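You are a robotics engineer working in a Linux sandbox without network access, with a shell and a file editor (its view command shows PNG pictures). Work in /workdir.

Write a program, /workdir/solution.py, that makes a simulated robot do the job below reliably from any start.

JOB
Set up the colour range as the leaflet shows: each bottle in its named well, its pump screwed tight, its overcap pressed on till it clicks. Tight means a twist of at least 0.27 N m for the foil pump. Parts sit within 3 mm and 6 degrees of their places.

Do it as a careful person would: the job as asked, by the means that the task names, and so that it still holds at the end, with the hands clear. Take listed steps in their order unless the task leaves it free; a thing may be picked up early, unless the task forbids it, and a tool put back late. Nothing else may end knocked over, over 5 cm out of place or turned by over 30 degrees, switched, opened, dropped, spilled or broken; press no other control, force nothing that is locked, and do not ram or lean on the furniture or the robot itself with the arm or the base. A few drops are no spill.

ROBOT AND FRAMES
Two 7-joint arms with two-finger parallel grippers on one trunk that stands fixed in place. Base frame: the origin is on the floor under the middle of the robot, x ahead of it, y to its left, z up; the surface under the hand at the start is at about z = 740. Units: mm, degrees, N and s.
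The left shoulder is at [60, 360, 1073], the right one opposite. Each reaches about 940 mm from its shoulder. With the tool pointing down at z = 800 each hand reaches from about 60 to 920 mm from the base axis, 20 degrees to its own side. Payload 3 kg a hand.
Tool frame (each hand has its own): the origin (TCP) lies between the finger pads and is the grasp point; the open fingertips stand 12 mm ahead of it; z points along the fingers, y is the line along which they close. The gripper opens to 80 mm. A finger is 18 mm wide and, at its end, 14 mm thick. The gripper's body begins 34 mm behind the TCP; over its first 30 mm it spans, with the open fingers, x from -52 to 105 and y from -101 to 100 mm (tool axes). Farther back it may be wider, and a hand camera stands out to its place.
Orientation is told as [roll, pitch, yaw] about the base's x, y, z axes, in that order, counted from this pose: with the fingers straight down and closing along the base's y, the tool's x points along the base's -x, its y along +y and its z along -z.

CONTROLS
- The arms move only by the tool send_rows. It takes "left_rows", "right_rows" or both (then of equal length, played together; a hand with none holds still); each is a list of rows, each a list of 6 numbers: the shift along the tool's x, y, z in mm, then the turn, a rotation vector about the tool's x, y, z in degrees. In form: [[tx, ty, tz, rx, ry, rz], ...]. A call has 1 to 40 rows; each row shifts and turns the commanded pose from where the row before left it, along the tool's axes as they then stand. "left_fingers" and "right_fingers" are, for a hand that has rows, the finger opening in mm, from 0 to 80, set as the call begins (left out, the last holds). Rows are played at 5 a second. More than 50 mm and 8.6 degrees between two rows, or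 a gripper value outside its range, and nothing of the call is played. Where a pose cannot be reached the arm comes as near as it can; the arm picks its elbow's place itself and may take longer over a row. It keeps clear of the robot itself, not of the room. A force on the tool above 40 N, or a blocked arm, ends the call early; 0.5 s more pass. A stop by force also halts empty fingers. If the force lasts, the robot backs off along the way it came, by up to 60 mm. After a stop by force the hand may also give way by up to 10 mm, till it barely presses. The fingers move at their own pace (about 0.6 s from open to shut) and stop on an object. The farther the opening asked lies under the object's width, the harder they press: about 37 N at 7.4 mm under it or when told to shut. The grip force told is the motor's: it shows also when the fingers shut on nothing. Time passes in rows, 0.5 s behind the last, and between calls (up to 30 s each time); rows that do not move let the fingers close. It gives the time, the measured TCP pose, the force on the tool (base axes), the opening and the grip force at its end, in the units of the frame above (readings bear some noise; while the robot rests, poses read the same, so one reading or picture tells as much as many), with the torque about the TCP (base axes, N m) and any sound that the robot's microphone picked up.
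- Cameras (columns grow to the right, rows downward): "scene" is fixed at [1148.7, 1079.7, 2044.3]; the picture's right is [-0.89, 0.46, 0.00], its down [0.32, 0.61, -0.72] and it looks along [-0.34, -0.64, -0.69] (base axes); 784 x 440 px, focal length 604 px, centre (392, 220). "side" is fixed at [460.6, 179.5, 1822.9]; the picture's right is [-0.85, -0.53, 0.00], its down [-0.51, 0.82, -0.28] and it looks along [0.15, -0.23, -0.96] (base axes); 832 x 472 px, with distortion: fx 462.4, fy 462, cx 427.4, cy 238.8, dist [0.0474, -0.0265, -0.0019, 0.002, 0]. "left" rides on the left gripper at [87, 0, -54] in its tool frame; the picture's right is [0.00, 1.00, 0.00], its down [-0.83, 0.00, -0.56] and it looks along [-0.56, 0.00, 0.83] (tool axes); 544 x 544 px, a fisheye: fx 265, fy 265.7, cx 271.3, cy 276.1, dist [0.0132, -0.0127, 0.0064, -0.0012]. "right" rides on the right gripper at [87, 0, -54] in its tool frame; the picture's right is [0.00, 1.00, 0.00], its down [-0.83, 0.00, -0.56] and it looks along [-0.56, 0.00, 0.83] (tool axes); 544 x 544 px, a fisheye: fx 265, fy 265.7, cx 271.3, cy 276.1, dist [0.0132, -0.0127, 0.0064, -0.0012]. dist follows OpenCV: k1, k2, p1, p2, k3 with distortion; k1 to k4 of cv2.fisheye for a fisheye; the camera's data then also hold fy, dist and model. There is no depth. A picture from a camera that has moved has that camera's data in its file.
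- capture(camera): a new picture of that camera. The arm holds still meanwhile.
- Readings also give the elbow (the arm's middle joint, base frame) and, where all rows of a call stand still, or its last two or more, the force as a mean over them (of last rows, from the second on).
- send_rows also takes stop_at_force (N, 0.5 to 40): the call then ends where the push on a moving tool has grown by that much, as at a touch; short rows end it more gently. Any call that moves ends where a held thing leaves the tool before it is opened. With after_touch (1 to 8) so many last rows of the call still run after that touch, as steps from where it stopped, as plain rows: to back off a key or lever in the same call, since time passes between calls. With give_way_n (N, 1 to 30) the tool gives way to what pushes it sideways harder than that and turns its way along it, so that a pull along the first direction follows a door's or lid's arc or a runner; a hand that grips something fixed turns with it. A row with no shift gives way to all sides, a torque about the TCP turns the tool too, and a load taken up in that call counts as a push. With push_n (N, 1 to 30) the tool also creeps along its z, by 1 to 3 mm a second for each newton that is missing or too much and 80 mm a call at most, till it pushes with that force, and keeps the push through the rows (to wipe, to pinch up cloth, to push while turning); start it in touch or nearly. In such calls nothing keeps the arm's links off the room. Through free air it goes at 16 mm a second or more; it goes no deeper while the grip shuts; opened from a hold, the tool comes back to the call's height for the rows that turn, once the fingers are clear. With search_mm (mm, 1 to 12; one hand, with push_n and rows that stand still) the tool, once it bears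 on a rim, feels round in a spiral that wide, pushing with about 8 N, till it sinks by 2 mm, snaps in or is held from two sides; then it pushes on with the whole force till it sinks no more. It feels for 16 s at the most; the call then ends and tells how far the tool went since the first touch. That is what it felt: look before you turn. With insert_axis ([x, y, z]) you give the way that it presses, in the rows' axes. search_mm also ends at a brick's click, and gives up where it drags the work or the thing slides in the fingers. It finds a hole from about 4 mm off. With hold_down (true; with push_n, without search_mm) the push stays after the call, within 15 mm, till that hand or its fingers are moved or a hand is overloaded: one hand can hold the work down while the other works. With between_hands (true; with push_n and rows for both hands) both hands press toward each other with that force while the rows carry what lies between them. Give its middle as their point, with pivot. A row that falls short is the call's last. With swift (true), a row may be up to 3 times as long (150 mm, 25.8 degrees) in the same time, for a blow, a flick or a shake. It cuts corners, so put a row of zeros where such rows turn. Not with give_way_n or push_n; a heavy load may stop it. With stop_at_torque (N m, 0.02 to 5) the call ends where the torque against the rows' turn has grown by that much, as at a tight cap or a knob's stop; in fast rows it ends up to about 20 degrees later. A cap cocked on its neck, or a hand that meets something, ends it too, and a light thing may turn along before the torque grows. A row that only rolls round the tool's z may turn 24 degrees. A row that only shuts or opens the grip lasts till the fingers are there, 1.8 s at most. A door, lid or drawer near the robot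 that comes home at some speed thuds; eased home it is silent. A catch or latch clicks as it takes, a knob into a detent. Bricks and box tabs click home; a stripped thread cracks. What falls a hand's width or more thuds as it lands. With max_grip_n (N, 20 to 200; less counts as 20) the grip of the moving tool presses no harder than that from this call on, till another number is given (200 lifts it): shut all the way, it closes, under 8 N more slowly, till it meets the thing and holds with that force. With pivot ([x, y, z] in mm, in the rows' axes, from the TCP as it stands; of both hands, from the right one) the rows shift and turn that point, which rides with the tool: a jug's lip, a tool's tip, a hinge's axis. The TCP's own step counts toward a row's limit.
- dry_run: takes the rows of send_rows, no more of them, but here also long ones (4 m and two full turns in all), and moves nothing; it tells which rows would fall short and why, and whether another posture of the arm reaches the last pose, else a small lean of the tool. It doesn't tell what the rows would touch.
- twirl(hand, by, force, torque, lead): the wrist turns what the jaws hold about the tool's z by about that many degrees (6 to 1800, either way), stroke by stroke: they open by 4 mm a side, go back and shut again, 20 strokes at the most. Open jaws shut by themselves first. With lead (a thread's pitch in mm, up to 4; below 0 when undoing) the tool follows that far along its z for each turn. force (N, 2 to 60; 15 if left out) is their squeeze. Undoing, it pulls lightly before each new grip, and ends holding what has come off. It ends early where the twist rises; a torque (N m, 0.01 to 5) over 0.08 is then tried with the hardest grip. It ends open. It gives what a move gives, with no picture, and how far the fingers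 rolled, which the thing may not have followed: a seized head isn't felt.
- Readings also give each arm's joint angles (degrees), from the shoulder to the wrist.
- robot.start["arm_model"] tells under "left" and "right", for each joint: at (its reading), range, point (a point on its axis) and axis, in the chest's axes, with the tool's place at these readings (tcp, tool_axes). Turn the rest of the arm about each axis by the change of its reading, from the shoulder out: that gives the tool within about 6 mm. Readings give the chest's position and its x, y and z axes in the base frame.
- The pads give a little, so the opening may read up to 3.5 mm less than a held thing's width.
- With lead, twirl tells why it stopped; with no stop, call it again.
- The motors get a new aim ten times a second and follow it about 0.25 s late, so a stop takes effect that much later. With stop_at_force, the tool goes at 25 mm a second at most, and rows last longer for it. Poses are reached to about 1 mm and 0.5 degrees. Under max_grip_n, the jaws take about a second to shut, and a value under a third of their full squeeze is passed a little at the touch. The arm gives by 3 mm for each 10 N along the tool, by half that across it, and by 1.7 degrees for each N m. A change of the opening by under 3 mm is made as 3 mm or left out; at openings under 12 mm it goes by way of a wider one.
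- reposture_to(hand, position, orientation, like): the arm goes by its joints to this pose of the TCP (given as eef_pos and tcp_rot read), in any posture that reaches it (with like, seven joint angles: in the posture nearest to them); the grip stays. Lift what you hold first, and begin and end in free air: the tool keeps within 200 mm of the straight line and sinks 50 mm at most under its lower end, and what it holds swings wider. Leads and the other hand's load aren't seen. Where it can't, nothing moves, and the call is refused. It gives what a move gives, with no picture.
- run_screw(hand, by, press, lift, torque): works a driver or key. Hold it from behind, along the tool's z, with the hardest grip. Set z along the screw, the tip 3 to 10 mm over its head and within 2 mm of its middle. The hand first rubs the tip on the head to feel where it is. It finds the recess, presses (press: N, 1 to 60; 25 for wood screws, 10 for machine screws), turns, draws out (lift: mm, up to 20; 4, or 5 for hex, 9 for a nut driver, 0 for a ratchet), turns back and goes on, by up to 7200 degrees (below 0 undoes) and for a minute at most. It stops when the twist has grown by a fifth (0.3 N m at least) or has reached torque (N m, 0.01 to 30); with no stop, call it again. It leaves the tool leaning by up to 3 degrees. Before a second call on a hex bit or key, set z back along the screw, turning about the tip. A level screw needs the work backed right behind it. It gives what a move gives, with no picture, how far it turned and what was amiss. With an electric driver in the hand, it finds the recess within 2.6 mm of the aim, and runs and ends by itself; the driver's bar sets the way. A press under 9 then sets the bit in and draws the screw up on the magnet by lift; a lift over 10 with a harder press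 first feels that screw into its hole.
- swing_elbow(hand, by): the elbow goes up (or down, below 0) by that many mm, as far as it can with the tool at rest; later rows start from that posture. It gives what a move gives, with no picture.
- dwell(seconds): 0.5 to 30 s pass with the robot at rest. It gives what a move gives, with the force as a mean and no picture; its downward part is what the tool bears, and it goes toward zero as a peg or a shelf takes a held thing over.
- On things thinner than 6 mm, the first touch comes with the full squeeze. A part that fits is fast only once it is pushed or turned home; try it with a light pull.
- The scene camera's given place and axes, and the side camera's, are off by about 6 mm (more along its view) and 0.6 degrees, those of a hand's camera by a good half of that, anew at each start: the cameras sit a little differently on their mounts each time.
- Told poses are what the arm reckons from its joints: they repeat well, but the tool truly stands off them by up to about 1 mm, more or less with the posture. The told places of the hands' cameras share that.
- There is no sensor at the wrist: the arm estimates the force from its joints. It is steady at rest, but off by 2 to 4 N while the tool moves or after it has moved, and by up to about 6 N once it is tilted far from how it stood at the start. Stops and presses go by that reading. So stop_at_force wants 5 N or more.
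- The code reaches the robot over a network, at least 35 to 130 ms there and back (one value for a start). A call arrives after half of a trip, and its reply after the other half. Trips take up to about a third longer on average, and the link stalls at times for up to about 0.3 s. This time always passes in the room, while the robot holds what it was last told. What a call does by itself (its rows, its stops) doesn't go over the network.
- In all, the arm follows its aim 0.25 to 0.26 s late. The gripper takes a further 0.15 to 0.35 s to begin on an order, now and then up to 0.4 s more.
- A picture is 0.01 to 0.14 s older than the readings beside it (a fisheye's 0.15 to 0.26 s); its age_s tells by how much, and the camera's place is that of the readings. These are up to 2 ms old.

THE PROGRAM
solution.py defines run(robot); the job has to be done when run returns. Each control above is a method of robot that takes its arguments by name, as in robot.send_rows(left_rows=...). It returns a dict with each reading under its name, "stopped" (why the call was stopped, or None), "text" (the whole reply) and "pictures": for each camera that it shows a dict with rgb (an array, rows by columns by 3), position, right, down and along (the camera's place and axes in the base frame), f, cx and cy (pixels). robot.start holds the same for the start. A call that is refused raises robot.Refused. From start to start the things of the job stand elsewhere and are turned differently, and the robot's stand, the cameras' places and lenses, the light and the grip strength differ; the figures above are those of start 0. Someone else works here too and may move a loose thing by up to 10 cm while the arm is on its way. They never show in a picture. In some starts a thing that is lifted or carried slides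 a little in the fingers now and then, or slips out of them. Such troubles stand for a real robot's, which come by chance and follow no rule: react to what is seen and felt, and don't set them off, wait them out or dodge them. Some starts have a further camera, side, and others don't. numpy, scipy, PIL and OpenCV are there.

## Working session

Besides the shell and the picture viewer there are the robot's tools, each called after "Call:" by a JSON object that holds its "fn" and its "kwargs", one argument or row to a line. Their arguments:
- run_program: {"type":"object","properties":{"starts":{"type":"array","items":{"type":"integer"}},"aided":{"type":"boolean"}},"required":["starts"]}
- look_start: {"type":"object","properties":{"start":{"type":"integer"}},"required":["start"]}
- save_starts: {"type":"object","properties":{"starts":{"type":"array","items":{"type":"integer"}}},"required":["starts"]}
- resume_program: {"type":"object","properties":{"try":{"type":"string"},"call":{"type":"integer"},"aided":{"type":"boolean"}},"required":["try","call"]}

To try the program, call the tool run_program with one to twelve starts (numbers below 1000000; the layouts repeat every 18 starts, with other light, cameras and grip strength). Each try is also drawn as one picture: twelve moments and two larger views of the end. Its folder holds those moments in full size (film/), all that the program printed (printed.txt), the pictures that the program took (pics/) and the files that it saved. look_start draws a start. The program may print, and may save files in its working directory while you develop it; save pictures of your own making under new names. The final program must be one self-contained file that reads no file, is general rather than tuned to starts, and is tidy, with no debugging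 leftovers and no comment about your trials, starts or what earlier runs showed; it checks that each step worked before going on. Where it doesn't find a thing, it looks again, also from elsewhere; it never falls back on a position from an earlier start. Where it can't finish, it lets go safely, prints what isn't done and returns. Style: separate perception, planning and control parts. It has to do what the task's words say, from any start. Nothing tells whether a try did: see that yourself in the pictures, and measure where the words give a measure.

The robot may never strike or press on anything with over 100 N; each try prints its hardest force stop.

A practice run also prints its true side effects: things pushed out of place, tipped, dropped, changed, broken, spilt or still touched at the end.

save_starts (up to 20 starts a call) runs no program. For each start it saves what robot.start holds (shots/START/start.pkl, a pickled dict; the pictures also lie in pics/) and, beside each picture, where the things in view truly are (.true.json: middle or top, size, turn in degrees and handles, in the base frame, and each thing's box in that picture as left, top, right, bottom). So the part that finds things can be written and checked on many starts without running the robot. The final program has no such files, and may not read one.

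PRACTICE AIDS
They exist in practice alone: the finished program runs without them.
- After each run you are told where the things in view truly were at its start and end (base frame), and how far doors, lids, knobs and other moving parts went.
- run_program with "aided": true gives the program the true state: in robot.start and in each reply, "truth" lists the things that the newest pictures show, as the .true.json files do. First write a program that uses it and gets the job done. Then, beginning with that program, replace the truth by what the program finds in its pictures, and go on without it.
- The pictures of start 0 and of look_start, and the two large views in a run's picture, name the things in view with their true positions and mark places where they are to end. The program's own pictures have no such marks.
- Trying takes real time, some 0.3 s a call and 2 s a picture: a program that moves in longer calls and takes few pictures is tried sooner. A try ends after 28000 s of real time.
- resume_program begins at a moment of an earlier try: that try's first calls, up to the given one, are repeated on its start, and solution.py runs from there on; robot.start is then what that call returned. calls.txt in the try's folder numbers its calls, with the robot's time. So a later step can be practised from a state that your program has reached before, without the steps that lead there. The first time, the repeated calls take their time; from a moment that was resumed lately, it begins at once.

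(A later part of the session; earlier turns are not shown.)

```bash
cd /workdir && wc -l src/*.py && cat src/a_model.py
```

```text
   371 src/a_model.py
   212 src/b1_view.py
   148 src/b2_parts.py
   172 src/b2b_contour.py
    24 src/b3_leaflet.py
    64 src/b4_looks.py
   261 src/c1_plan.py
   184 src/c2_grips.py
   214 src/d_control.py
    64 src/e1_crew.py
   204 src/e2_eyes.py
   190 src/e3_skills.py
   162 src/e4_job.py
  2270 total
"""Sets up the colour range: bottles into their wells, pumps screwed tight, overcaps clicked on.

The file has five parts: the model of the things, perception, planning, control and the job.
Lengths are in mm, angles in degrees unless a name says otherwise, forces in N.
"""
import copy
import itertools
import math
from collections import Counter
from dataclasses import dataclass, field, replace
from functools import cached_property
from typing import NamedTuple

import cv2
import numpy as np
from scipy import ndimage
from scipy.optimize import least_squares, linear_sum_assignment
from scipy.spatial.transform import Rotation, Slerp

# ======================================================================================
# Model: geometry, and the shapes of the things and of the hand
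# ======================================================================================

UP = np.array([0.0, 0.0, 1.0])
SIDES = ("left", "right")


class Trouble(Exception):
    """A step went wrong in a way that a fresh look and another try may mend."""


class Gone(Trouble):
    """A part is not where it should be."""

    def __init__(self, part):
        super().__init__(f"the {part} is not where it was")
        self.part = part


class Stuck(Exception):
    """There is no way to go on with this step."""


def unit(v):
    v = np.asarray(v, float)
    return v / (np.linalg.norm(v, axis=-1, keepdims=True) + 1e-12)


def dot(a, b):
    return (a * b).sum(-1)


def heading(angle):
    """Level unit vector(s) at that angle from the x axis."""
    a = np.radians(angle)
    return np.stack([np.cos(a), np.sin(a), np.zeros_like(a)], -1)


def bearing(v):
    return np.degrees(np.arctan2(v[..., 1], v[..., 0]))


def angle_between(a, b):
    return np.degrees(np.arccos(np.clip(dot(unit(a), unit(b)), -1, 1)))


def turn(axis, angle):
    """Rotation matrix (or matrices) about an axis."""
    return Rotation.from_rotvec(np.radians(angle)[..., None] * unit(axis)).as_matrix()


def frame(z, x):
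    """Axes with that z, and with x as near to the given one as can be."""
    z = unit(z)
    x = unit(x - z * dot(x, z)[..., None])
    z = np.broadcast_to(z, x.shape)
    return np.stack([x, np.cross(z, x), z], -1)


def across(axis):
    """Some unit vector at a right angle to the axis: the most upward one, if it lies."""
    axis = np.asarray(axis, float)
    other = np.where(np.abs(axis[..., 2:]) < 0.9, UP, [1.0, 0.0, 0.0])
    return unit(other - axis * dot(other, axis)[..., None])


def grid(*axes):
    """All combinations of the given values, one to a row."""
    return np.stack(np.meshgrid(*axes, indexing="ij"), -1).reshape(-1, len(axes)).astype(float)


class Pose(NamedTuple):
    """A place and axes; both may have a leading dimension, for many poses at once."""
    p: np.ndarray
    R: np.ndarray

    def at(self, index):
        return Pose(self.p[index], self.R[index])

    def shifted(self, by):
        return Pose(self.p + by, self.R)

    def raised(self, by):
        return self.shifted(np.asarray(by, float)[..., None] * UP)

    def outer(self, points):
        """From this frame into the base frame."""
        points = np.asarray(points, float)
        origin = self.p[:, None] if self.p.ndim == 2 and points.ndim == 2 else self.p
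        return points @ np.swapaxes(self.R, -1, -2) + origin

    def inner(self, points):
        """From the base frame into this one."""
        return (points - self.p) @ self.R


class Shape(NamedTuple):
    """A turned part, as sections (from, to, radius at from, radius at to) along its axis."""
    name: str
    sections: tuple

    @property
    def bottom(self):
        return self.sections[0][0]

    @property
    def top(self):
        return self.sections[-1][1]

    @property
    def radius(self):
        return self.widest[2]

    @property
    def widest(self):
        return max(self.sections, key=lambda section: section[2] + section[3])


BOTTLE = Shape("bottle", ((0, 95, 18.7, 18.7), (95, 106, 18.7, 11), (106, 125, 11.2, 11.2)))
PUMP = Shape("pump", ((-102, 0, 2, 2), (0, 21, 13.5, 13.5), (21, 30, 10, 10), (30, 44, 8, 8)))
CAP = Shape("overcap", ((0, 28, 11.5, 11.5),))
SHAPES = (BOTTLE, PUMP, CAP)

# The station's frame has its origin on the plinth's top, in the middle well; y runs along the wells.
WELL_NAMES = ("black", "white", "blue", "amber", "clear")
WELLS = np.array([[0.0, 64.0 * (2 - i), 0.0] for i in range(5)])
WELL_RADIUS, WELL_FLOOR, WELL_PLAY = 19.6, -17.0, 2.5
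RACK_SLOTS = np.array([[-117.3, -196.5 - 50 * i, 90.0] for i in range(5)])
PLINTH_HEIGHT = 775.0


class Box(NamedTuple):
    x0: float
    x1: float
    y0: float
    y1: float
    top: float

    @property
    def corners(self):
        return np.array([[self.x0, self.y0, self.top], [self.x1, self.y0, self.top],
                         [self.x1, self.y1, self.top], [self.x0, self.y1, self.top]])

    def holds(self, points, margin=0.0):
        x, y = points[..., 0], points[..., 1]
        return (x > self.x0 - margin) & (x < self.x1 + margin) & (y > self.y0 - margin) & (y < self.y1 + margin)


TABLE = Box(-225, 568, -652, 650, -35)
MAT = Box(-214, 105, -440, 440, -25)
PLINTH = Box(-50, 34.7, -165.7, 165.7, 0)
RACK = Box(-141, -94, -424, -168, 90)
RACK_FOOT = Box(-149, -86, -424, -168, -20)
WALLS = (Box(-900, 900, -900, -655, 900), Box(570, 900, -900, 900, 900))
LEAFLET_WIDTH, LEAFLET_HEIGHT, LEAFLET_LEAN, LEAFLET_LEDGE = 421.0, 301.0, 30.0, 5.5

# Heights of one part's foot over that of the part that bears it.
PUMP_SEATED, PUMP_TIGHT = 113.5, 109.0
CAP_RESTING, CAP_CLICKED = 21.0, 20.0
RIM_CATCH = 10.0    # how much higher a pump or an overcap stands when it is caught on the rim that it should go over
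THREAD_LEAD, THREAD_TURN = 3.0, 540.0

# The hand, in the tool's frame.
CAMERA_AT = np.array([87.0, 0.0, -54.0])
CAMERA_DIP = 56.0
FINGER_AHEAD, FINGER_HALF = 11.5, 9.0
PAD_OUTLINE = np.array([(9, 1, 9.1), (9, 9.2, 9.1), (9, 9.2, -5), (-9, 8.6, -5.5), (-9, 1, -5.5)])    # y from its face
HAND_BLOCKS = (((-19, 19), (-102, 102), (-48, -34)), ((-31, 31), (-102, 102), (-115, -48)),
               ((-53, -28), (-20, 20), (-85, -44)), ((75, 110), (-14, 14), (-85, -50)),
               ((28, 80), (-14, 14), (-105, -80)), ((-50, 88), (-62, 62), (-150, -115)),
               ((-44, 44), (-44, 44), (-180, -150)))


def finger_blocks(opening):
    """Each finger as a slim tip and two thicker stretches behind it."""
    half = opening / 2
    steps = ((FINGER_HALF, 15, (-2, FINGER_AHEAD)), (10, 20, (-12, -2)), (10.5, 26, (-34, -12)))
    return tuple(((-x, x), tuple(sorted((side * half, side * (half + thick)))), z)
                 for side in (1, -1) for x, thick, z in steps)


@dataclass(eq=False)
class Part:
    """A bottle, pump or overcap: where its foot is, and which way its axis points from there."""
    shape: Shape
    foot: np.ndarray
    axis: np.ndarray = field(default_factory=UP.copy)
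    colour: str = ""
    tints: np.ndarray = None    # of a bottle: how unlike each colour it looks
    oriented: bool = False      # of an overcap: whether its foot is known to be the open end

    def __str__(self):
        return f"{self.colour} {self.shape.name}".strip()

    def point(self, along):
        return self.foot + np.asarray(along, float)[..., None] * self.axis

    @property
    def middle(self):
        return self.point(self.shape.top / 2)

    @property
    def lying(self):
        return bool(abs(self.axis[2]) < 0.7)

    def rings(self, along, radius, count=12):
        """Points on circles round the axis: one circle for each place along it."""
        axes = frame(self.axis, across(self.axis))
        circle = heading(np.arange(count) * 360 / count) @ axes.T
        return self.point(along)[:, None] + np.asarray(radius, float)[:, None, None] * circle

    def hulls(self):
        """The corners of each section."""
        return [self.rings([a, b], [ra, rb]).reshape(-1, 3) for a, b, ra, rb in self.shape.sections]

    def distance(self, points):
        """How far the points are from the part's axis, as seen from above."""
        start, span = self.point(self.shape.bottom)[:2], (self.shape.top - self.shape.bottom) * self.axis[:2]
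        share = np.clip((points[..., :2] - start) @ span / (span @ span + 1e-9), 0, 1)
        return np.linalg.norm(points[..., :2] - start - share[..., None] * span, axis=-1)

    def overlaps(self, other):
        core = self.point(np.linspace(5, self.shape.top - 5, 6))
        return other.distance(core).min() < 0.7 * (self.shape.radius + other.shape.radius)

    def seen_from(self, pose):
        return replace(self, foot=pose.inner(self.foot), axis=self.axis @ pose.R)

    def carried_by(self, pose):
        return replace(self, foot=pose.outer(self.foot), axis=pose.R @ self.axis)

    def move_to(self, other):
        self.foot, self.axis = other.foot, other.axis

    def turned_round(self):
        return replace(self, foot=self.point(self.shape.top), axis=-self.axis)

    def raised(self, by):
        return replace(self, foot=self.foot + by * UP)


@dataclass(eq=False)
class Well:
    """One well of the plinth, and how far its work has come."""
    name: str
    floor: np.ndarray
    parts: list = field(default_factory=list)
    turned: float = 0.0     # how far its pump has been screwed down
    tight: bool = False
    clicked: bool = False

    def has(self, shape):
        return any(part.shape is shape for part in self.parts)

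    @property
    def due(self):
        """The shape that is to be worked on next, or None."""
        return BOTTLE if not self.parts else PUMP if not self.tight else CAP if not self.clicked else None

    def seat(self, shape):
        """Where the next part, of that shape, comes to rest."""
        if shape is BOTTLE:
            return Part(BOTTLE, self.floor)
        return Part(shape, self.parts[-1].point(PUMP_SEATED if shape is PUMP else CAP_RESTING))

    def lose(self):
        """Takes its top part off the books; tells the trouble that this is."""
        if len(self.parts) < 3:
            self.turned, self.tight = 0.0, False
        return Gone(self.parts.pop())

    def finished(self):
        """The three parts as they are to end."""
        heights = (0, PUMP_TIGHT, PUMP_TIGHT + CAP_CLICKED)
        return [Part(shape, self.floor + height * UP) for shape, height in zip(SHAPES, heights)]


class World:
    """What is known of the table: the station, the leaflet, the loose parts and the wells."""

    def __init__(self, station):
        self.station = station
        self.leaflet = None
        self.loose, self.carried = [], []
        self.searched = False   # whether there is nowhere left to look for what is missing
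        self.wells = [Well(name, station.outer(at + WELL_FLOOR * UP)) for name, at in zip(WELL_NAMES, WELLS)]

    @property
    def parts(self):
        return self.loose + [part for well in self.wells for part in well.parts]

    def all_loose(self, shape):
        return [part for part in self.loose if part.shape is shape]

    def missing(self, shape):
        return len(self.wells) - sum(part.shape is shape for part in self.parts + self.carried)

    def free_slots(self):
        """The holes of the rack in which no pump is known to hang."""
        return [slot for slot in self.station.outer(RACK_SLOTS)
                if all(np.linalg.norm(pump.foot - slot) > 20 for pump in self.all_loose(PUMP))]

    def waiting_for(self, shape):
        """The wells in which a part of that shape is the next to go."""
        return [well for well in self.wells if well.due is shape and not well.has(shape)]

    def perches(self, shape):
        """Where a part of that shape can be other than on the ground: in the rack, in a seat, or caught just over one."""
        seats = [well.seat(shape) for well in self.waiting_for(shape)]
        return seats + [seat.raised(RIM_CATCH) for seat in seats if shape is not BOTTLE] + \
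            [Part(PUMP, slot) for slot in self.free_slots() if shape is PUMP]

    def add(self, part):
        """Books a part that was found. A pump or an overcap that has fallen into its seat stays there."""
        for well in self.waiting_for(part.shape):
            if part.shape is not BOTTLE and np.linalg.norm(part.foot - well.seat(part.shape).foot) < RIM_CATCH / 2:
                return well.parts.append(well.seat(part.shape))
        self.loose.append(part)

    def forget(self, part):
        """Takes a loose part off the books; tells the trouble that this is."""
        self.loose.remove(part)
        return Gone(part)

    def ground(self, points):
        """The height of the table, mat or plinth under each point."""
        local = self.station.inner(points)
        top = np.where(PLINTH.holds(local), PLINTH.top, np.where(MAT.holds(local), MAT.top, TABLE.top))
        return self.station.p[2] + top

    def under_leaflet(self, points):
        stand = Box(0, 200, -LEAFLET_WIDTH / 2, LEAFLET_WIDTH / 2, 0)
        return np.zeros(len(points), bool) if self.leaflet is None else stand.holds(self.leaflet.inner(points))

    def leaflet_hulls(self):
        """The leaflet on its stand, as steps; till it is found, all the room that it may take."""
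        if self.leaflet is None:
            return [self.station.outer(Box(110 + 0.55 * up, 570, -450, 380, TABLE.top + up + 27).corners)
                    for up in range(0, 270, 27)]
        slope = math.tan(math.radians(LEAFLET_LEAN))
        top = LEAFLET_HEIGHT * math.cos(math.radians(LEAFLET_LEAN)) + 2
        half = LEAFLET_WIDTH / 2 + 3
        return [self.leaflet.outer(Box(slope * up - 4, 200, -half, half, up + top / 20).corners)
                for up in np.arange(20) * top / 20]

    def fixed_hulls(self):
        """What stands fixed; and, while a bottle is still to be found, all the room in which it may stand."""
        boxes = [PLINTH, RACK, RACK_FOOT, *WALLS]
        if self.missing(BOTTLE) and not self.searched:
            boxes.append(TABLE._replace(top=MAT.top + BOTTLE.top))
        return [self.station.outer(box.corners) for box in boxes] + self.leaflet_hulls()
```

```bash
cd /workdir && cat src/e4_job.py src/e3_skills.py
```

```text
class Job:
    """The order of the work, and what to do when a step goes wrong."""
    TRIES = 5
    EASY, BLOCKED = 8.0, 9.0    # costs: of a transfer that needs no better one, and of a grip that is too cramped

    def __init__(self, robot):
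        self.arms = Arms(robot)
        self.eyes = Eyes(self.arms)
        self.skills = Skills(self.arms, self.eyes)
        self.lost_at = None     # where a part has just gone missing

    @property
    def world(self):
        return self.arms.world

    @property
    def handling(self):
        return Handling(self.arms.planner, self.world)

    def work(self):
        """All bottles first, then all pumps, then all overcaps. Where a step fails, the other wells go first."""
        self.eyes.get_bearings()
        steps = {BOTTLE: self.stand_bottle, PUMP: self.fit_pump, CAP: self.fit_cap}
        tries = Counter()
        while due := [well for well in self.world.wells if well.due and tries[well, well.due] < self.TRIES]:
            well = min(due, key=lambda well: (SHAPES.index(well.due), tries[well, well.due]))
            tries[well, well.due] += 1
            try:
                self.free_hand()
                if self.lost_at is not None:
                    place, self.lost_at = self.lost_at, None
                    self.eyes.search_near(place)
                steps[well.due](well)
            except Trouble as trouble:
                print(f"{trouble}; trying anew")
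                if isinstance(trouble, Gone):
                    self.lost_at = trouble.part.middle

    def free_hand(self):
        """After a step that broke off: the hand lets go of what it only grips, and sets down what it carries."""
        hand = self.arms.hands[self.arms.active]
        if hand.load is not None and not hand.squeezing:
            self.lost_at = self.skills.release(hand).middle
        hand.ease()
        if hand.load is not None:
            self.arms.rise(hand)
            self.skills.put_down(hand, self.handling.refuge(hand.side, hand.load, hand.pose, hand.joints, self.arms.relief()))
        elif hand.squeezing:
            hand.open(hand.width + 12)

    def loose(self, shape):
        """The loose parts of a shape, after a search for those that are missing."""
        self.eyes.search(shape)
        return self.world.all_loose(shape)

    def final_relief(self, without=None):
        """The table as it will be when the last overcap is fetched."""
        finished = [part for well in self.world.wells for part in well.finished()]
        return Relief(self.world, finished + [cap for cap in self.world.all_loose(CAP) if cap is not without])

    def lay_aside(self, part, goal, shun=(), limit=math.inf):
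        """Moves a part to a free spot from which it can be brought to the goal, if there is a way under that cost."""
        now = self.arms.relief(without=[part])
        later = self.final_relief(part) if part.shape is CAP else now
        transfer = self.handling.detour(part, goal, now, later, self.goal_relief(goal), shun)
        if transfer is None or transfer.cost > limit:
            return False
        self.skills.put_down(self.skills.pick(transfer), transfer.goal)
        return True

    def goal_relief(self, goal):
        return self.arms.relief(without=[part for part in self.world.parts
                                         if part.shape is not BOTTLE and part.distance(goal.foot) < 8])

    def fetch(self, choose, well, shape):
        """Picks up one of the parts that `choose` gives, in a grip in which it can be put into its seat at the well."""
        goal = well.seat(shape)
        for detours in range(3):
            parts = choose()
            if not parts:
                raise Trouble(f"no {shape.name} is found for the {well.name} well")
            parts = [part for part in parts if not part.lying and part.distance(well.floor) < 8] or parts
            reliefs = {part: self.arms.relief(without=[part]) for part in parts}
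            best = cheapest(self.handling.transfer(part, [goal], reliefs[part], self.goal_relief(goal)) for part in parts)
            if best and (best.cost < self.EASY or detours):
                break
            part = min(parts, key=lambda part: self.handling.pick_cost(part, reliefs[part]))
            if detours == 2 or not self.lay_aside(part, goal, limit=best.cost - 1 if best else math.inf):
                break
        if best is None:
            raise Trouble(f"no {shape.name} can be brought to the {well.name} well")
        return self.skills.pick(best)

    def rescue_caps(self, well):
        """Moves the overcaps that would be out of reach once the wells are filled, and the bottles that hinder that."""
        wells = dict(zip(WELL_NAMES, self.world.wells))
        for cap in self.world.all_loose(CAP) if self.eyes.fruitless[CAP] else self.loose(CAP):
            if cap.distance(well.floor) < 200 and self.handling.pick_cost(cap, self.final_relief(cap)) > self.BLOCKED:
                for bottle in sorted(self.world.all_loose(BOTTLE), key=lambda bottle: bottle.distance(cap.middle)) + [None]:
                    if self.lay_aside(cap, wells["blue"].finished()[2]) or not bottle or bottle.distance(cap.middle) > 190:
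                        break
                    self.lay_aside(bottle, wells[bottle.colour].seat(BOTTLE), [cap])

    def stand_bottle(self, well):
        self.eyes.search(BOTTLE)
        self.rescue_caps(well)
        hand = self.fetch(lambda: [bottle for bottle in self.loose(BOTTLE) if bottle.colour == well.name], well, BOTTLE)
        self.skills.insert(hand, well)

    def next_pumps(self):
        """A pump that lies about, before those that hang nearest to the plinth."""
        return sorted(self.loose(PUMP), key=lambda pump: (not pump.lying, pump.distance(self.world.station.p)))[:2]

    def fit_pump(self, well):
        self.eyes.search(PUMP)
        if not well.has(PUMP):
            hand = self.fetch(self.next_pumps, well, PUMP)
            self.skills.insert(hand, well)
        self.skills.screw(well)

    def oriented_caps(self):
        for cap in self.loose(CAP):
            if not cap.oriented:
                self.eyes.orient(cap)
        return self.world.all_loose(CAP)

    def fit_cap(self, well):
        self.eyes.search(CAP)
        if not well.has(CAP):
            hand, snaps = self.fetch(self.oriented_caps, well, CAP), self.arms.link.snaps
            self.skills.insert(hand, well)
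            well.clicked = self.arms.link.snaps > snaps
        if not well.clicked:
            self.skills.press(well)

    def finish(self):
        """Lets go, takes both hands out of the way, and tells what is left undone."""
        if self.world is None:
            print("Not done: nothing was set up.")
            return
        for _ in range(3):
            try:
                self.free_hand()
                for side in SIDES:
                    self.arms.park(side)
                break
            except Trouble as trouble:
                print(trouble)
        lacks = {BOTTLE: "no bottle", PUMP: "no tight pump", CAP: "no clicked overcap"}
        undone = [f"the {well.name} well has {lacks[well.due]}" for well in self.world.wells if well.due]
        print(f"Not done: {'; '.join(undone)}." if undone else "The colour range is set up.")


def run(robot):
    job = Job(robot)
    try:
        job.work()
    except Exception as trouble:    # whatever stops the work, the hands still have to let go safely
        print(f"Cannot go on: {trouble}")
    job.finish()


class Skills:
    """What one hand does with one part, each step checked by sight or by feel."""
    STANDOFF = 30.0
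    # How far above its seat each part first meets what it goes into or onto.
    ENTRY = {BOTTLE: -WELL_FLOOR, PUMP: BOTTLE.top - PUMP_SEATED - PUMP.bottom, CAP: PUMP.top - CAP_RESTING}
    # Where else to try, in mm from the aim, when a part catches there.
    OFFSETS = np.vstack([np.zeros(3), 2.5 * heading(np.arange(0.0, 360, 90)), 5.0 * heading(np.arange(45.0, 405, 60))])
    RUBS = (2.2, 3.2, 2.6, 3.6, 2.2, 3.2, 4.0)    # how widely to rub a part on a rim, time after time
    SEATED = 5.5                                  # what stays lower than this over its seat is past the rim
    SCREW_PUSH, CAP_PUSH, TIGHT_TWIST = 33.0, 32.0, 0.3

    def __init__(self, arms, eyes):
        self.arms, self.eyes = arms, eyes

    @property
    def world(self):
        return self.arms.world

    def pick(self, transfer):
        """Takes the part in the planned grip, after a look from above and another from close by."""
        part, grip, fit = transfer.part, transfer.grip, transfer.grip.fit
        hand = self.arms.go_above(transfer.pick, fit.opening)
        self.eyes.confirm(part, [self.eyes.view(hand)])
        hand.move(aligned(transfer.pick.pose, grip.held, part).raised(self.STANDOFF))
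        self.eyes.confirm(part, [self.eyes.view(hand)], 3.0)
        pose = aligned(transfer.pick.pose, grip.held, part)
        hand.move(pose.raised(self.STANDOFF - 4))
        if hand.sink(pose.p) > 2 or not hand.grasp(fit):
            raise self.world.forget(part)
        held = part.seen_from(hand.pose)
        if abs(grip.held.axis[1]) < 0.5:
            held.foot, held.axis = held.foot * [1, 0, 1], unit(held.axis * [1, 0, 1])
        self.world.loose.remove(part)
        self.world.carried.append(held)
        hand.load = held
        hand.move(hand.aim.raised(20 - part.shape.bottom * (not part.lying)))
        return hand

    def bring_over(self, hand, goal, height, well=None):
        """Carries the load to that height over its goal, with a look at how it sits in the fingers. Tells the views."""
        relief = self.arms.relief(without=well.parts[1:] if well else [])
        stop = Handling(self.arms.planner, self.world).put(hand.side, hand.load, goal, relief, hand.joints)
        if stop is None:
            raise Trouble(f"the {hand.side} hand cannot put the {hand.load} down as it holds it")
        self.arms.go_above(stop)
        views = [self.eyes.view(hand)]
        self.eyes.check_grip(hand, views)
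        hand.move(aligned(stop.pose, hand.load, goal).raised(height))
        return views + [self.eyes.view(hand)]

    def put_down(self, hand, goal):
        """Sets the load down at a free spot."""
        self.bring_over(hand, goal, 15 - goal.shape.bottom * (not goal.lying))
        if hand.sink(aligned(hand.aim, hand.load, goal).p - 4 * UP) > 16:
            raise Trouble(f"something is in the way of the {hand.load}")
        part = self.release(hand)
        part.move_to(goal)
        self.world.loose.append(part)
        self.leave(hand)

    def release(self, hand):
        """Opens the fingers; tells where the part then is."""
        part = hand.load.carried_by(hand.pose)
        hand.open(max(FITS[part.shape].opening, hand.width + 12))
        self.world.carried.clear()
        return part

    def leave(self, hand):
        hand.move(hand.aim.raised(45))

    def lower(self, hand, seat, offset=0.0):
        """Lowers the load toward its seat till it touches; tells how far above the seat it stays."""
        return hand.sink(aligned(hand.aim, hand.load, seat).p + offset - 3 * UP) - 3

    def insert(self, hand, well):
        """Brings the load down into its seat at the well, and lets it stand there."""
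        shape = hand.load.shape
        short, entered = self.ENTRY[shape] + 9, self.ENTRY[shape] - 6
        views = self.bring_over(hand, well.seat(shape), short + 3, well)
        seen = not well.parts or self.eyes.measure(well, views)
        for offset in self.OFFSETS[:5 if shape is CAP else None]:
            hand.move(aligned(hand.aim, hand.load, well.seat(shape)).shifted(offset).raised(short))
            short = self.lower(hand, well.seat(shape), offset)
            if short < -2.5 and not seen and not well.tight:
                raise well.lose()
            for radius in self.RUBS:
                if shape is not BOTTLE and self.SEATED < short < entered:
                    short = self.work_in(hand, well, short, radius)
            if short < entered:
                return self.let_stand(hand, well, shape is BOTTLE or short <= self.SEATED)
            short += 3
            hand.shift(3 * UP)
        if shape is CAP:
            hand.load.move_to(hand.load.turned_round())
            raise Trouble(f"the overcap does not go over the pump at the {well.name} well, so it must be upside down")
        raise Trouble(f"the {hand.load} does not find its way in at the {well.name} well")

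    def work_in(self, hand, well, short, radius):
        """Works a pump or an overcap over the close-fitting rim that it rests on; tells how far above its seat it stays."""
        shape, pivot = hand.load.shape, hand.load.carried_by(hand.aim).foot
        swing = self.arms.planner.swing(hand.side, hand.aim, hand.joints, pivot, self.arms.relief(well.parts), hand.width)
        if hand.rub(pivot, swing, radius) < 1.5:
            hand.shift(3 * UP)
            views = [self.eyes.view(hand)]
            self.eyes.check_grip(hand, views)
            self.eyes.measure(well, views)
            hand.move(aligned(hand.aim, hand.load, well.seat(shape)).raised(short + 2))
        return self.lower(hand, well.seat(shape))

    def let_stand(self, hand, well, seated):
        """Lets go of a part at a well, and looks whether it stays in its seat."""
        seat, part = well.seat(hand.load.shape), self.release(hand)
        part.move_to(seat)
        well.parts.append(part)
        self.leave(hand)
        if not seated:
            raise well.lose()
        self.eyes.check_well(well, hand)

    def upright_stop(self, well, height, opening):
        """Where the hand that can best do so stands upright at that height over a well."""
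        relief, place = self.arms.relief(well.parts[1:]), well.parts[-1].foot * [1, 1, 0] + height * UP
        stops = [self.arms.planner.upright(hand.side, place, relief, opening, hand.joints) for hand in self.arms.hands.values()]
        stop = min(filter(None, stops), key=lambda stop: stop.cost + 2.5 * (stop.side != self.arms.active), default=None)
        if stop is None:
            raise Trouble(f"no hand can stand upright over the {well.name} well")
        return stop

    def screw(self, well):
        """Screws the pump down stroke by stroke. The push keeps the bottle from turning till the pump is tight."""
        pump, fit, planner = well.parts[1], FITS[PUMP], self.arms.planner
        stop = planner.wound_back(self.upright_stop(well, pump.foot[2] + fit.height, fit.opening))
        hand, chain = self.arms.go_above(stop, fit.opening), planner.chains[stop.side]
        seen = self.eyes.measure(well, [self.eyes.view(hand)])
        hand.move(Pose(pump.point(fit.height + 20), stop.pose.R))
        for _ in range(6):
            if abs(hand.sink(pump.point(fit.height))) > 2:
                raise Trouble(f"the fingers met something at the {well.name} well")
            if not hand.grasp(fit):
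                raise Trouble(f"the fingers did not close well on the pump at the {well.name} well") if seen else well.lose()
            self.twist(hand, well, chain.room(hand.joints)[1] - 5)
            hand.open(fit.opening)
            if well.tight:
                return self.leave(hand)
            hand.roll(10 - chain.room(hand.joints)[0], 20)
            hand.move(Pose(pump.point(fit.height + 2), frame(-UP, hand.aim.R[:, 0])))
        raise Trouble(f"the pump at the {well.name} well does not come tight")

    def twist(self, hand, well, stroke):
        """One stroke with the gripped pump. Once its thread is used up, it is tight if the twist rises far enough."""
        push, lowest, used_up = hand.push + self.SCREW_PUSH, hand.pose.p[2] - 8, well.turned > THREAD_TURN
        if used_up:
            hand.bear_down(well.floor, push, lowest)
            well.tight = "torque" in (hand.roll(40, 5, stop_at_torque=self.TIGHT_TWIST) or "")
            stroke = 80 if well.tight else stroke - 40
        for _ in range(2):
            hand.bear_down(well.floor, push, lowest)
            if not hand.roll(stroke / 2, 8 if well.tight else 15, THREAD_LEAD * (not used_up)):
                well.turned += stroke / 2
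        hand.ease()
        hand.move(Pose(well.floor * [1, 1, 0] + (hand.pose.p[2] + 0.5) * UP, frame(-UP, hand.aim.R[:, 0])), Hand.GENTLE)
        bottle, pump = well.parts
        bottle.foot = well.floor.copy()
        pump.foot = bottle.point(max(PUMP_SEATED - THREAD_LEAD * well.turned / 360, PUMP_TIGHT))

    def press(self, well):
        """Presses the overcap with the shut fingers till it clicks."""
        cap = well.parts[-1]
        stop = self.upright_stop(well, cap.foot[2] + CAP.top + FINGER_AHEAD, 0.0)
        hand = self.arms.go_above(stop, 0.0)
        hand.move(stop.pose.raised(10))
        idle, snaps = hand.push, self.arms.link.snaps
        short = hand.sink(stop.pose.p - 3 * UP)
        if short < 1.2:
            raise well.lose()
        if short > 7:
            cap = well.parts.pop().raised(short - 3)
            self.world.loose.append(cap.turned_round() if short > self.ENTRY[CAP] - 3 else cap)
            raise Trouble(f"the overcap at the {well.name} well stands too high")
        for share in (0.5, 0.75, 1.0):
            if self.arms.link.snaps == snaps:
                hand.bear_down(cap.foot, idle + share * self.CAP_PUSH, stop.pose.p[2] - 6)
        hand.ease()
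        well.clicked = self.arms.link.snaps > snaps
        self.leave(hand)
        if not well.clicked:
            raise Trouble(f"the overcap at the {well.name} well did not click")
        cap.foot[2] = well.parts[1].foot[2] + CAP_CLICKED
```

```bash
cd /workdir && cat src/e2_eyes.py src/e1_crew.py
```

```text
class Eyes:
    """Takes views with the hands' cameras, and keeps the world up to date with them."""
    # Viewpoints: a target in the station's frame, then the camera's azimuth, elevation and distance from it.
    PLINTH_VIEWS = (((0, 0, 0), 180, 62, 330), ((0, 30, 0), 110, 55, 290), ((0, 10, 0), 180, 85, 250),
                    ((0, 20, 0), 240, 58, 280), ((0, 40, 0), 160, 40, 350))
    NEAR_VIEWS = (((200, 60, 60), 170, 40, 400), ((-110, 160, -15), 180, 70, 290))
    FAR_VIEWS = (((-110, 400, -15), 180, 70, 290), ((-40, 340, -15), 100, 52, 340), ((30, 500, -15), 180, 70, 290),
                 ((130, 380, -15), 180, 68, 300), ((70, 180, -15), 180, 72, 290), ((-50, 290, -15), 250, 55, 320))
    RACK_VIEWS = (((-117, 300, 100), 180, 55, 220), ((-110, 60, -15), 180, 75, 290))
    USUAL_AREA, WHOLE_AREA = Box(-225, 330, -200, 640, 0), Box(-225, 400, -640, 640, 0)
    FAINT, PROVED, PLAIN = 0.03, 0.065, 0.13    # proofs: worth a closer look, enough after it, and enough without it
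    STILL_THERE = 0.10                          # the certainty that a known part needs
    SLID, SHIFTED = 0.12, 0.2                   # gains in certainty: for a held part's slide down, and for any other shift

    def __init__(self, arms):
        self.arms = arms
        self.mounts = {side: np.zeros(6) for side in SIDES}
        self.white = None
        self.fruitless = Counter()  # searches for each shape

    @property
    def world(self):
        return self.arms.world

    def view(self, hand):
        view = View(hand.picture(), hand.pose, hand.width, hand.load)
        view.pose = view.mounted(self.mounts[hand.side])
        return view

    def fit(self, part, views, reach):
        """The part's tracing where the views show it, with an eye to what hides it."""
        floor = part.foot[2] if part.shape is PUMP and not part.lying else self.world.ground(part.middle)
        return refit(part, views, reach, self.world.parts, floor - 1)

    def look(self, wish, sides=SIDES, subject=None):
        """A view from about the wished place, by the hand that can best take it; None if none can."""
        arms = self.arms
        relief, blinds = arms.relief(), arms.relief(without=[subject])
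        stops = [arms.planner.viewpoint(hand.side, relief, blinds, wish, hand.joints, hand.load, hand.width)
                 for hand in map(arms.hands.get, sides)]
        stop = min(filter(None, stops), key=lambda stop: stop.cost + 4 * (stop.side != arms.active), default=None)
        if stop is None:
            return None
        hand = arms.go_above(stop)
        if np.linalg.norm(hand.pose.p - stop.pose.p) > 5:
            hand.move(stop.pose, Hand.CAREFUL + 3)
        return self.view(hand)

    def looks(self, wishes, sides=SIDES, subject=None):
        return list(filter(None, (self.look(wish, sides, subject) for wish in wishes)))

    def tour(self, side, spots, swing=0.0):
        """Views by one hand; the right one takes them mirrored."""
        station, sign = self.world.station, 1 if side == "left" else -1
        return self.looks([Wish(station.outer(np.array(target) * [1, sign, 1]),
                                bearing(station.R[:, 0]) + sign * (azimuth + swing), elevation, distance)
                           for target, azimuth, elevation, distance in spots], [side])

    def find_station(self):
        """Finds the station roughly, in the first pictures or else in new ones from over the table."""
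        arms = self.arms
        views = [View(picture, arms.hands[name].pose if name in SIDES else None)
                 for name, picture in arms.link.robot.start["pictures"].items()]
        station = locate_station(views)
        for hand, _ in itertools.product(arms.hands.values(), range(3)):
            if station is None:
                hand.move(Pose(hand.aim.p + 15 * UP, hand.aim.R @ turn([0, 1, 0], 12.0)))
                views.append(self.view(hand))
                station = locate_station(views)
        if station is None:
            raise Stuck("the plinth with the wells is not to be seen")
        arms.world = World(station)

    def get_bearings(self):
        """Surveys the table; if that fails, again from other sides."""
        self.find_station()
        for swing in (0, 20, -20):
            try:
                return self.survey(swing)
            except Trouble as trouble:
                print(f"{trouble}; looking anew")
        raise Stuck("the table cannot be made out")

    def survey(self, swing):
        """Measures the station and the cameras' mounts, and finds the leaflet and the parts."""
        near = {"right": self.tour("right", self.PLINTH_VIEWS, swing)}
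        wide = {"right": self.tour("right", self.RACK_VIEWS, swing)}
        near["left"] = self.tour("left", self.PLINTH_VIEWS, swing)
        wide["left"] = self.tour("left", self.NEAR_VIEWS + self.FAR_VIEWS, swing)
        station, self.mounts, misfits = calibrate(self.world.station, near)
        if np.median(misfits) > 0.8:
            raise Trouble("the plinth's edges do not fit the pictures")
        for side in SIDES:
            for view in near[side] + wide[side]:
                view.pose = view.mounted(self.mounts[side])
        views = near["right"] + wide["right"] + near["left"] + wide["left"]
        self.arms.world = world = World(station)
        world.leaflet = locate_leaflet(station, near["right"][::2] + near["left"][::2] + wide["left"][::5])
        self.white = white_point(world, views)
        for shape in SHAPES:
            self.note(shape, views, self.USUAL_AREA, self.PLAIN)

    def guesses(self, shape, views, area):
        """While a part of that shape is missing: tracings of what may be one, for one kind of place after the other."""
        if self.world.missing(shape):
            yield [self.fit(perch, views, 3.0) for perch in self.world.perches(shape)]
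        for lying in {BOTTLE: (False, True), PUMP: (True,), CAP: (True, False)}[shape]:
            if self.world.missing(shape):
                yield find_parts(self.world, shape, lying, views, area)

    def inspect(self, part):
        """The best tracing of a part in new views from close by: as it is taken to be, or else reversed or at another height."""
        views = self.looks(Wish(part.middle, azimuth, 62, 200) for azimuth in (115.0, 180.0, 245.0))
        ways = [part, part.turned_round()] if part.lying else \
            [part] + [perch for perch in self.world.perches(part.shape) if perch.overlaps(part)]
        return max((self.fit(way, views, 10.0 if way.lying else 3.0) for way in ways), key=lambda tracing: tracing.proof)

    def note(self, shape, views, area, plain=math.inf):
        """Adds the missing parts of a shape that the views show; after a closer look, unless their proof is plain."""
        world = self.world
        for found in self.guesses(shape, views, area):
            for tracing in distinct(found)[:world.missing(shape) + 2]:
                if not world.missing(shape) or tracing.proof < self.FAINT:
                    break
                if tracing.proof < plain or (tracing.part.lying and shape is not CAP):
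                    tracing = self.inspect(tracing.part)
                if tracing.proof > self.PROVED:
                    part = tracing.part
                    part.oriented = shape is not CAP or not part.lying
                    part.tints = tint_misfit(part, [trace[0] for trace in tracing.traces], self.white) if shape is BOTTLE else None
                    world.add(part)
        name_bottles(world)

    def search_near(self, point):
        """Looks round the place where a part went missing: whether its neighbours are still there, and for what is not."""
        world, station = self.world, self.world.station
        x, y, _ = np.clip(station.inner(point), [-170, -600, 0], [120, 600, 0])
        spot = station.outer([x, y, MAT.top])
        views = self.looks(Wish(spot + 45 * heading(azimuth), azimuth, 68, 300) for azimuth in (90.0, 160.0, 200.0, 270.0))
        for part in [part for part in world.loose if part.distance(spot) < 180]:
            if self.fit(part, views, 3.0).certainty < self.FAINT:
                world.forget(part)
        for shape in SHAPES:
            self.note(shape, views, Box(x - 240, x + 240, y - 240, y + 240, 0))

    def search(self, shape):
        """Looks all over the table for the missing parts of a shape, unless that has been in vain twice."""
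        views = []
        for swing, side in itertools.product(((0, 35), (-25, 18), ())[self.fruitless[shape]], SIDES):
            if self.world.missing(shape):
                views += self.tour(side, self.PLINTH_VIEWS[1:4] + self.RACK_VIEWS + self.FAR_VIEWS, swing)
                self.note(shape, views, self.WHOLE_AREA)
        self.fruitless[shape] += bool(views and self.world.missing(shape))
        self.world.searched = self.fruitless[BOTTLE] > 1

    def confirm(self, part, views, reach=6.0):
        """Corrects a loose part's place by the views. If it is not there, it counts as missing."""
        tracing = self.fit(part, views, reach)
        if tracing.certainty < self.STILL_THERE:
            raise self.world.forget(part)
        # The flatter the sight, the less it tells of how far away the part is.
        level = np.mean([unit(part.middle - view.pose.p) for view in views], 0) * [1, 1, 0]
        part.foot, part.axis = tracing.part.foot - level * (level @ (tracing.part.middle - part.middle)), tracing.part.axis

    def measure(self, well, views, least=STILL_THERE):
        """Corrects the place of what stands in a well, and tells whether its top part is to be seen there."""
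        shift, certainty = refit_stack(well, views, self.world.parts, self.world.station.p[2] - 1)
        for part in well.parts:
            part.foot = part.foot + shift
        return certainty > least

    def check_well(self, well, hand):
        """Looks whether a well's top part stands there, if need be from more sides. A clear bottle hardly shows."""
        top = well.parts[-1]
        if not self.measure(well, [self.view(hand)]) and top.colour != "clear":
            wishes = [Wish(top.point(top.shape.top - 15), azimuth, 50, 170) for azimuth in (135, 180, 225)]
            views = self.looks(wishes, [hand.side], top)
            if views and not self.measure(well, views, self.STILL_THERE / 2):
                raise well.lose()

    def check_grip(self, hand, views):
        """Corrects where the load sits in the fingers. That it slid down is believed sooner than any other shift."""
        held, gain = refit_held(hand.load, views)
        down = -hand.pose.R[2]
        slide = (held.middle - hand.load.middle) @ down
        if gain > self.SHIFTED:
            hand.load.move_to(held)
        elif gain > self.SLID and slide > 2.5:
            hand.load.foot = hand.load.foot + slide * down

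    def orient(self, cap):
        """Looks at a lying overcap from both ends, till it is plain which one is open."""
        views = []
        for swing, elevation in ((0, 70), (22, 66), (-22, 74), (8, 62)):
            views += self.looks((Wish(cap.middle, bearing(cap.axis) + end + swing, elevation, 165) for end in (0, 180)),
                                subject=cap)
            self.confirm(cap, views)
            vote = foot_is_open(cap, views)
            if abs(vote) > 0.12:
                break
        cap.move_to(cap.turned_round() if vote < 0 else cap)
        cap.oriented = True


# ======================================================================================
# The job: getting about, looking, handling, and the order of the work
# ======================================================================================

class Arms:
    """Both arms: one works while the other keeps out of its way."""

    def __init__(self, robot):
        self.link = Link(robot)
        self.hands = {side: Hand(self.link, side) for side in SIDES}
        self.planner = Planner(robot.start)
        self.world = None
        self.active = "left"

    def relief(self, without=()):
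        return Relief(self.world, [part for part in self.world.parts if part not in without])

    def use(self, side):
        if self.active != side:
            self.park(SIDES[1 - SIDES.index(side)])
            self.active = side
        return self.hands[side]

    def park(self, side):
        stop = self.planner.parking(side)
        if np.linalg.norm(self.hands[side].pose.p - stop.pose.p) > 10 and not self._travel(stop):
            self.rise(self.hands[side], 90)
            self.hands[side].reposture(stop.pose, stop.q)

    def rise(self, hand, more=0.0):
        """Straight up, clear of everything."""
        lack = more - self.relief().gap(hand.pose.outer(hand_points(hand.width, hand.load)), TRAVEL)
        if lack > 1:
            hand.shift(lack * UP, Hand.BRISK)

    def straighten(self, hand):
        """Brings an elbow that has strayed sideways up again, so that it keeps off the walls."""
        if self.planner.elbow_up(hand.side, hand.pose, hand.joints) is not None:
            self.rise(hand, 40)
            q = self.planner.elbow_up(hand.side, hand.pose, hand.joints)
            if q is not None:
                hand.reposture(hand.pose, q)

    def _travel(self, stop, opening=None):
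        hand = self.hands[stop.side]
        self.straighten(hand)
        body = hand_points(max(hand.width, opening or 0), hand.load)
        for path in self.planner.routes(hand.aim, hand.joints, stop, self.relief(), body):
            if hand.can_follow(path, stop.pose):
                hand.travel(path, opening)
                return True
        return False

    def go_above(self, stop, opening=None):
        """Brings a hand over a stop, at a height that is clear of everything; if need be, by way of its parking place."""
        hand = self.use(stop.side)
        if not self._travel(stop, opening):
            self.park(stop.side)
            hand.reposture(*self.planner.parking(stop.side)[1:3])
            if not self._travel(stop, opening):
                raise Trouble(f"no route for the {stop.side} arm")
        return hand
```

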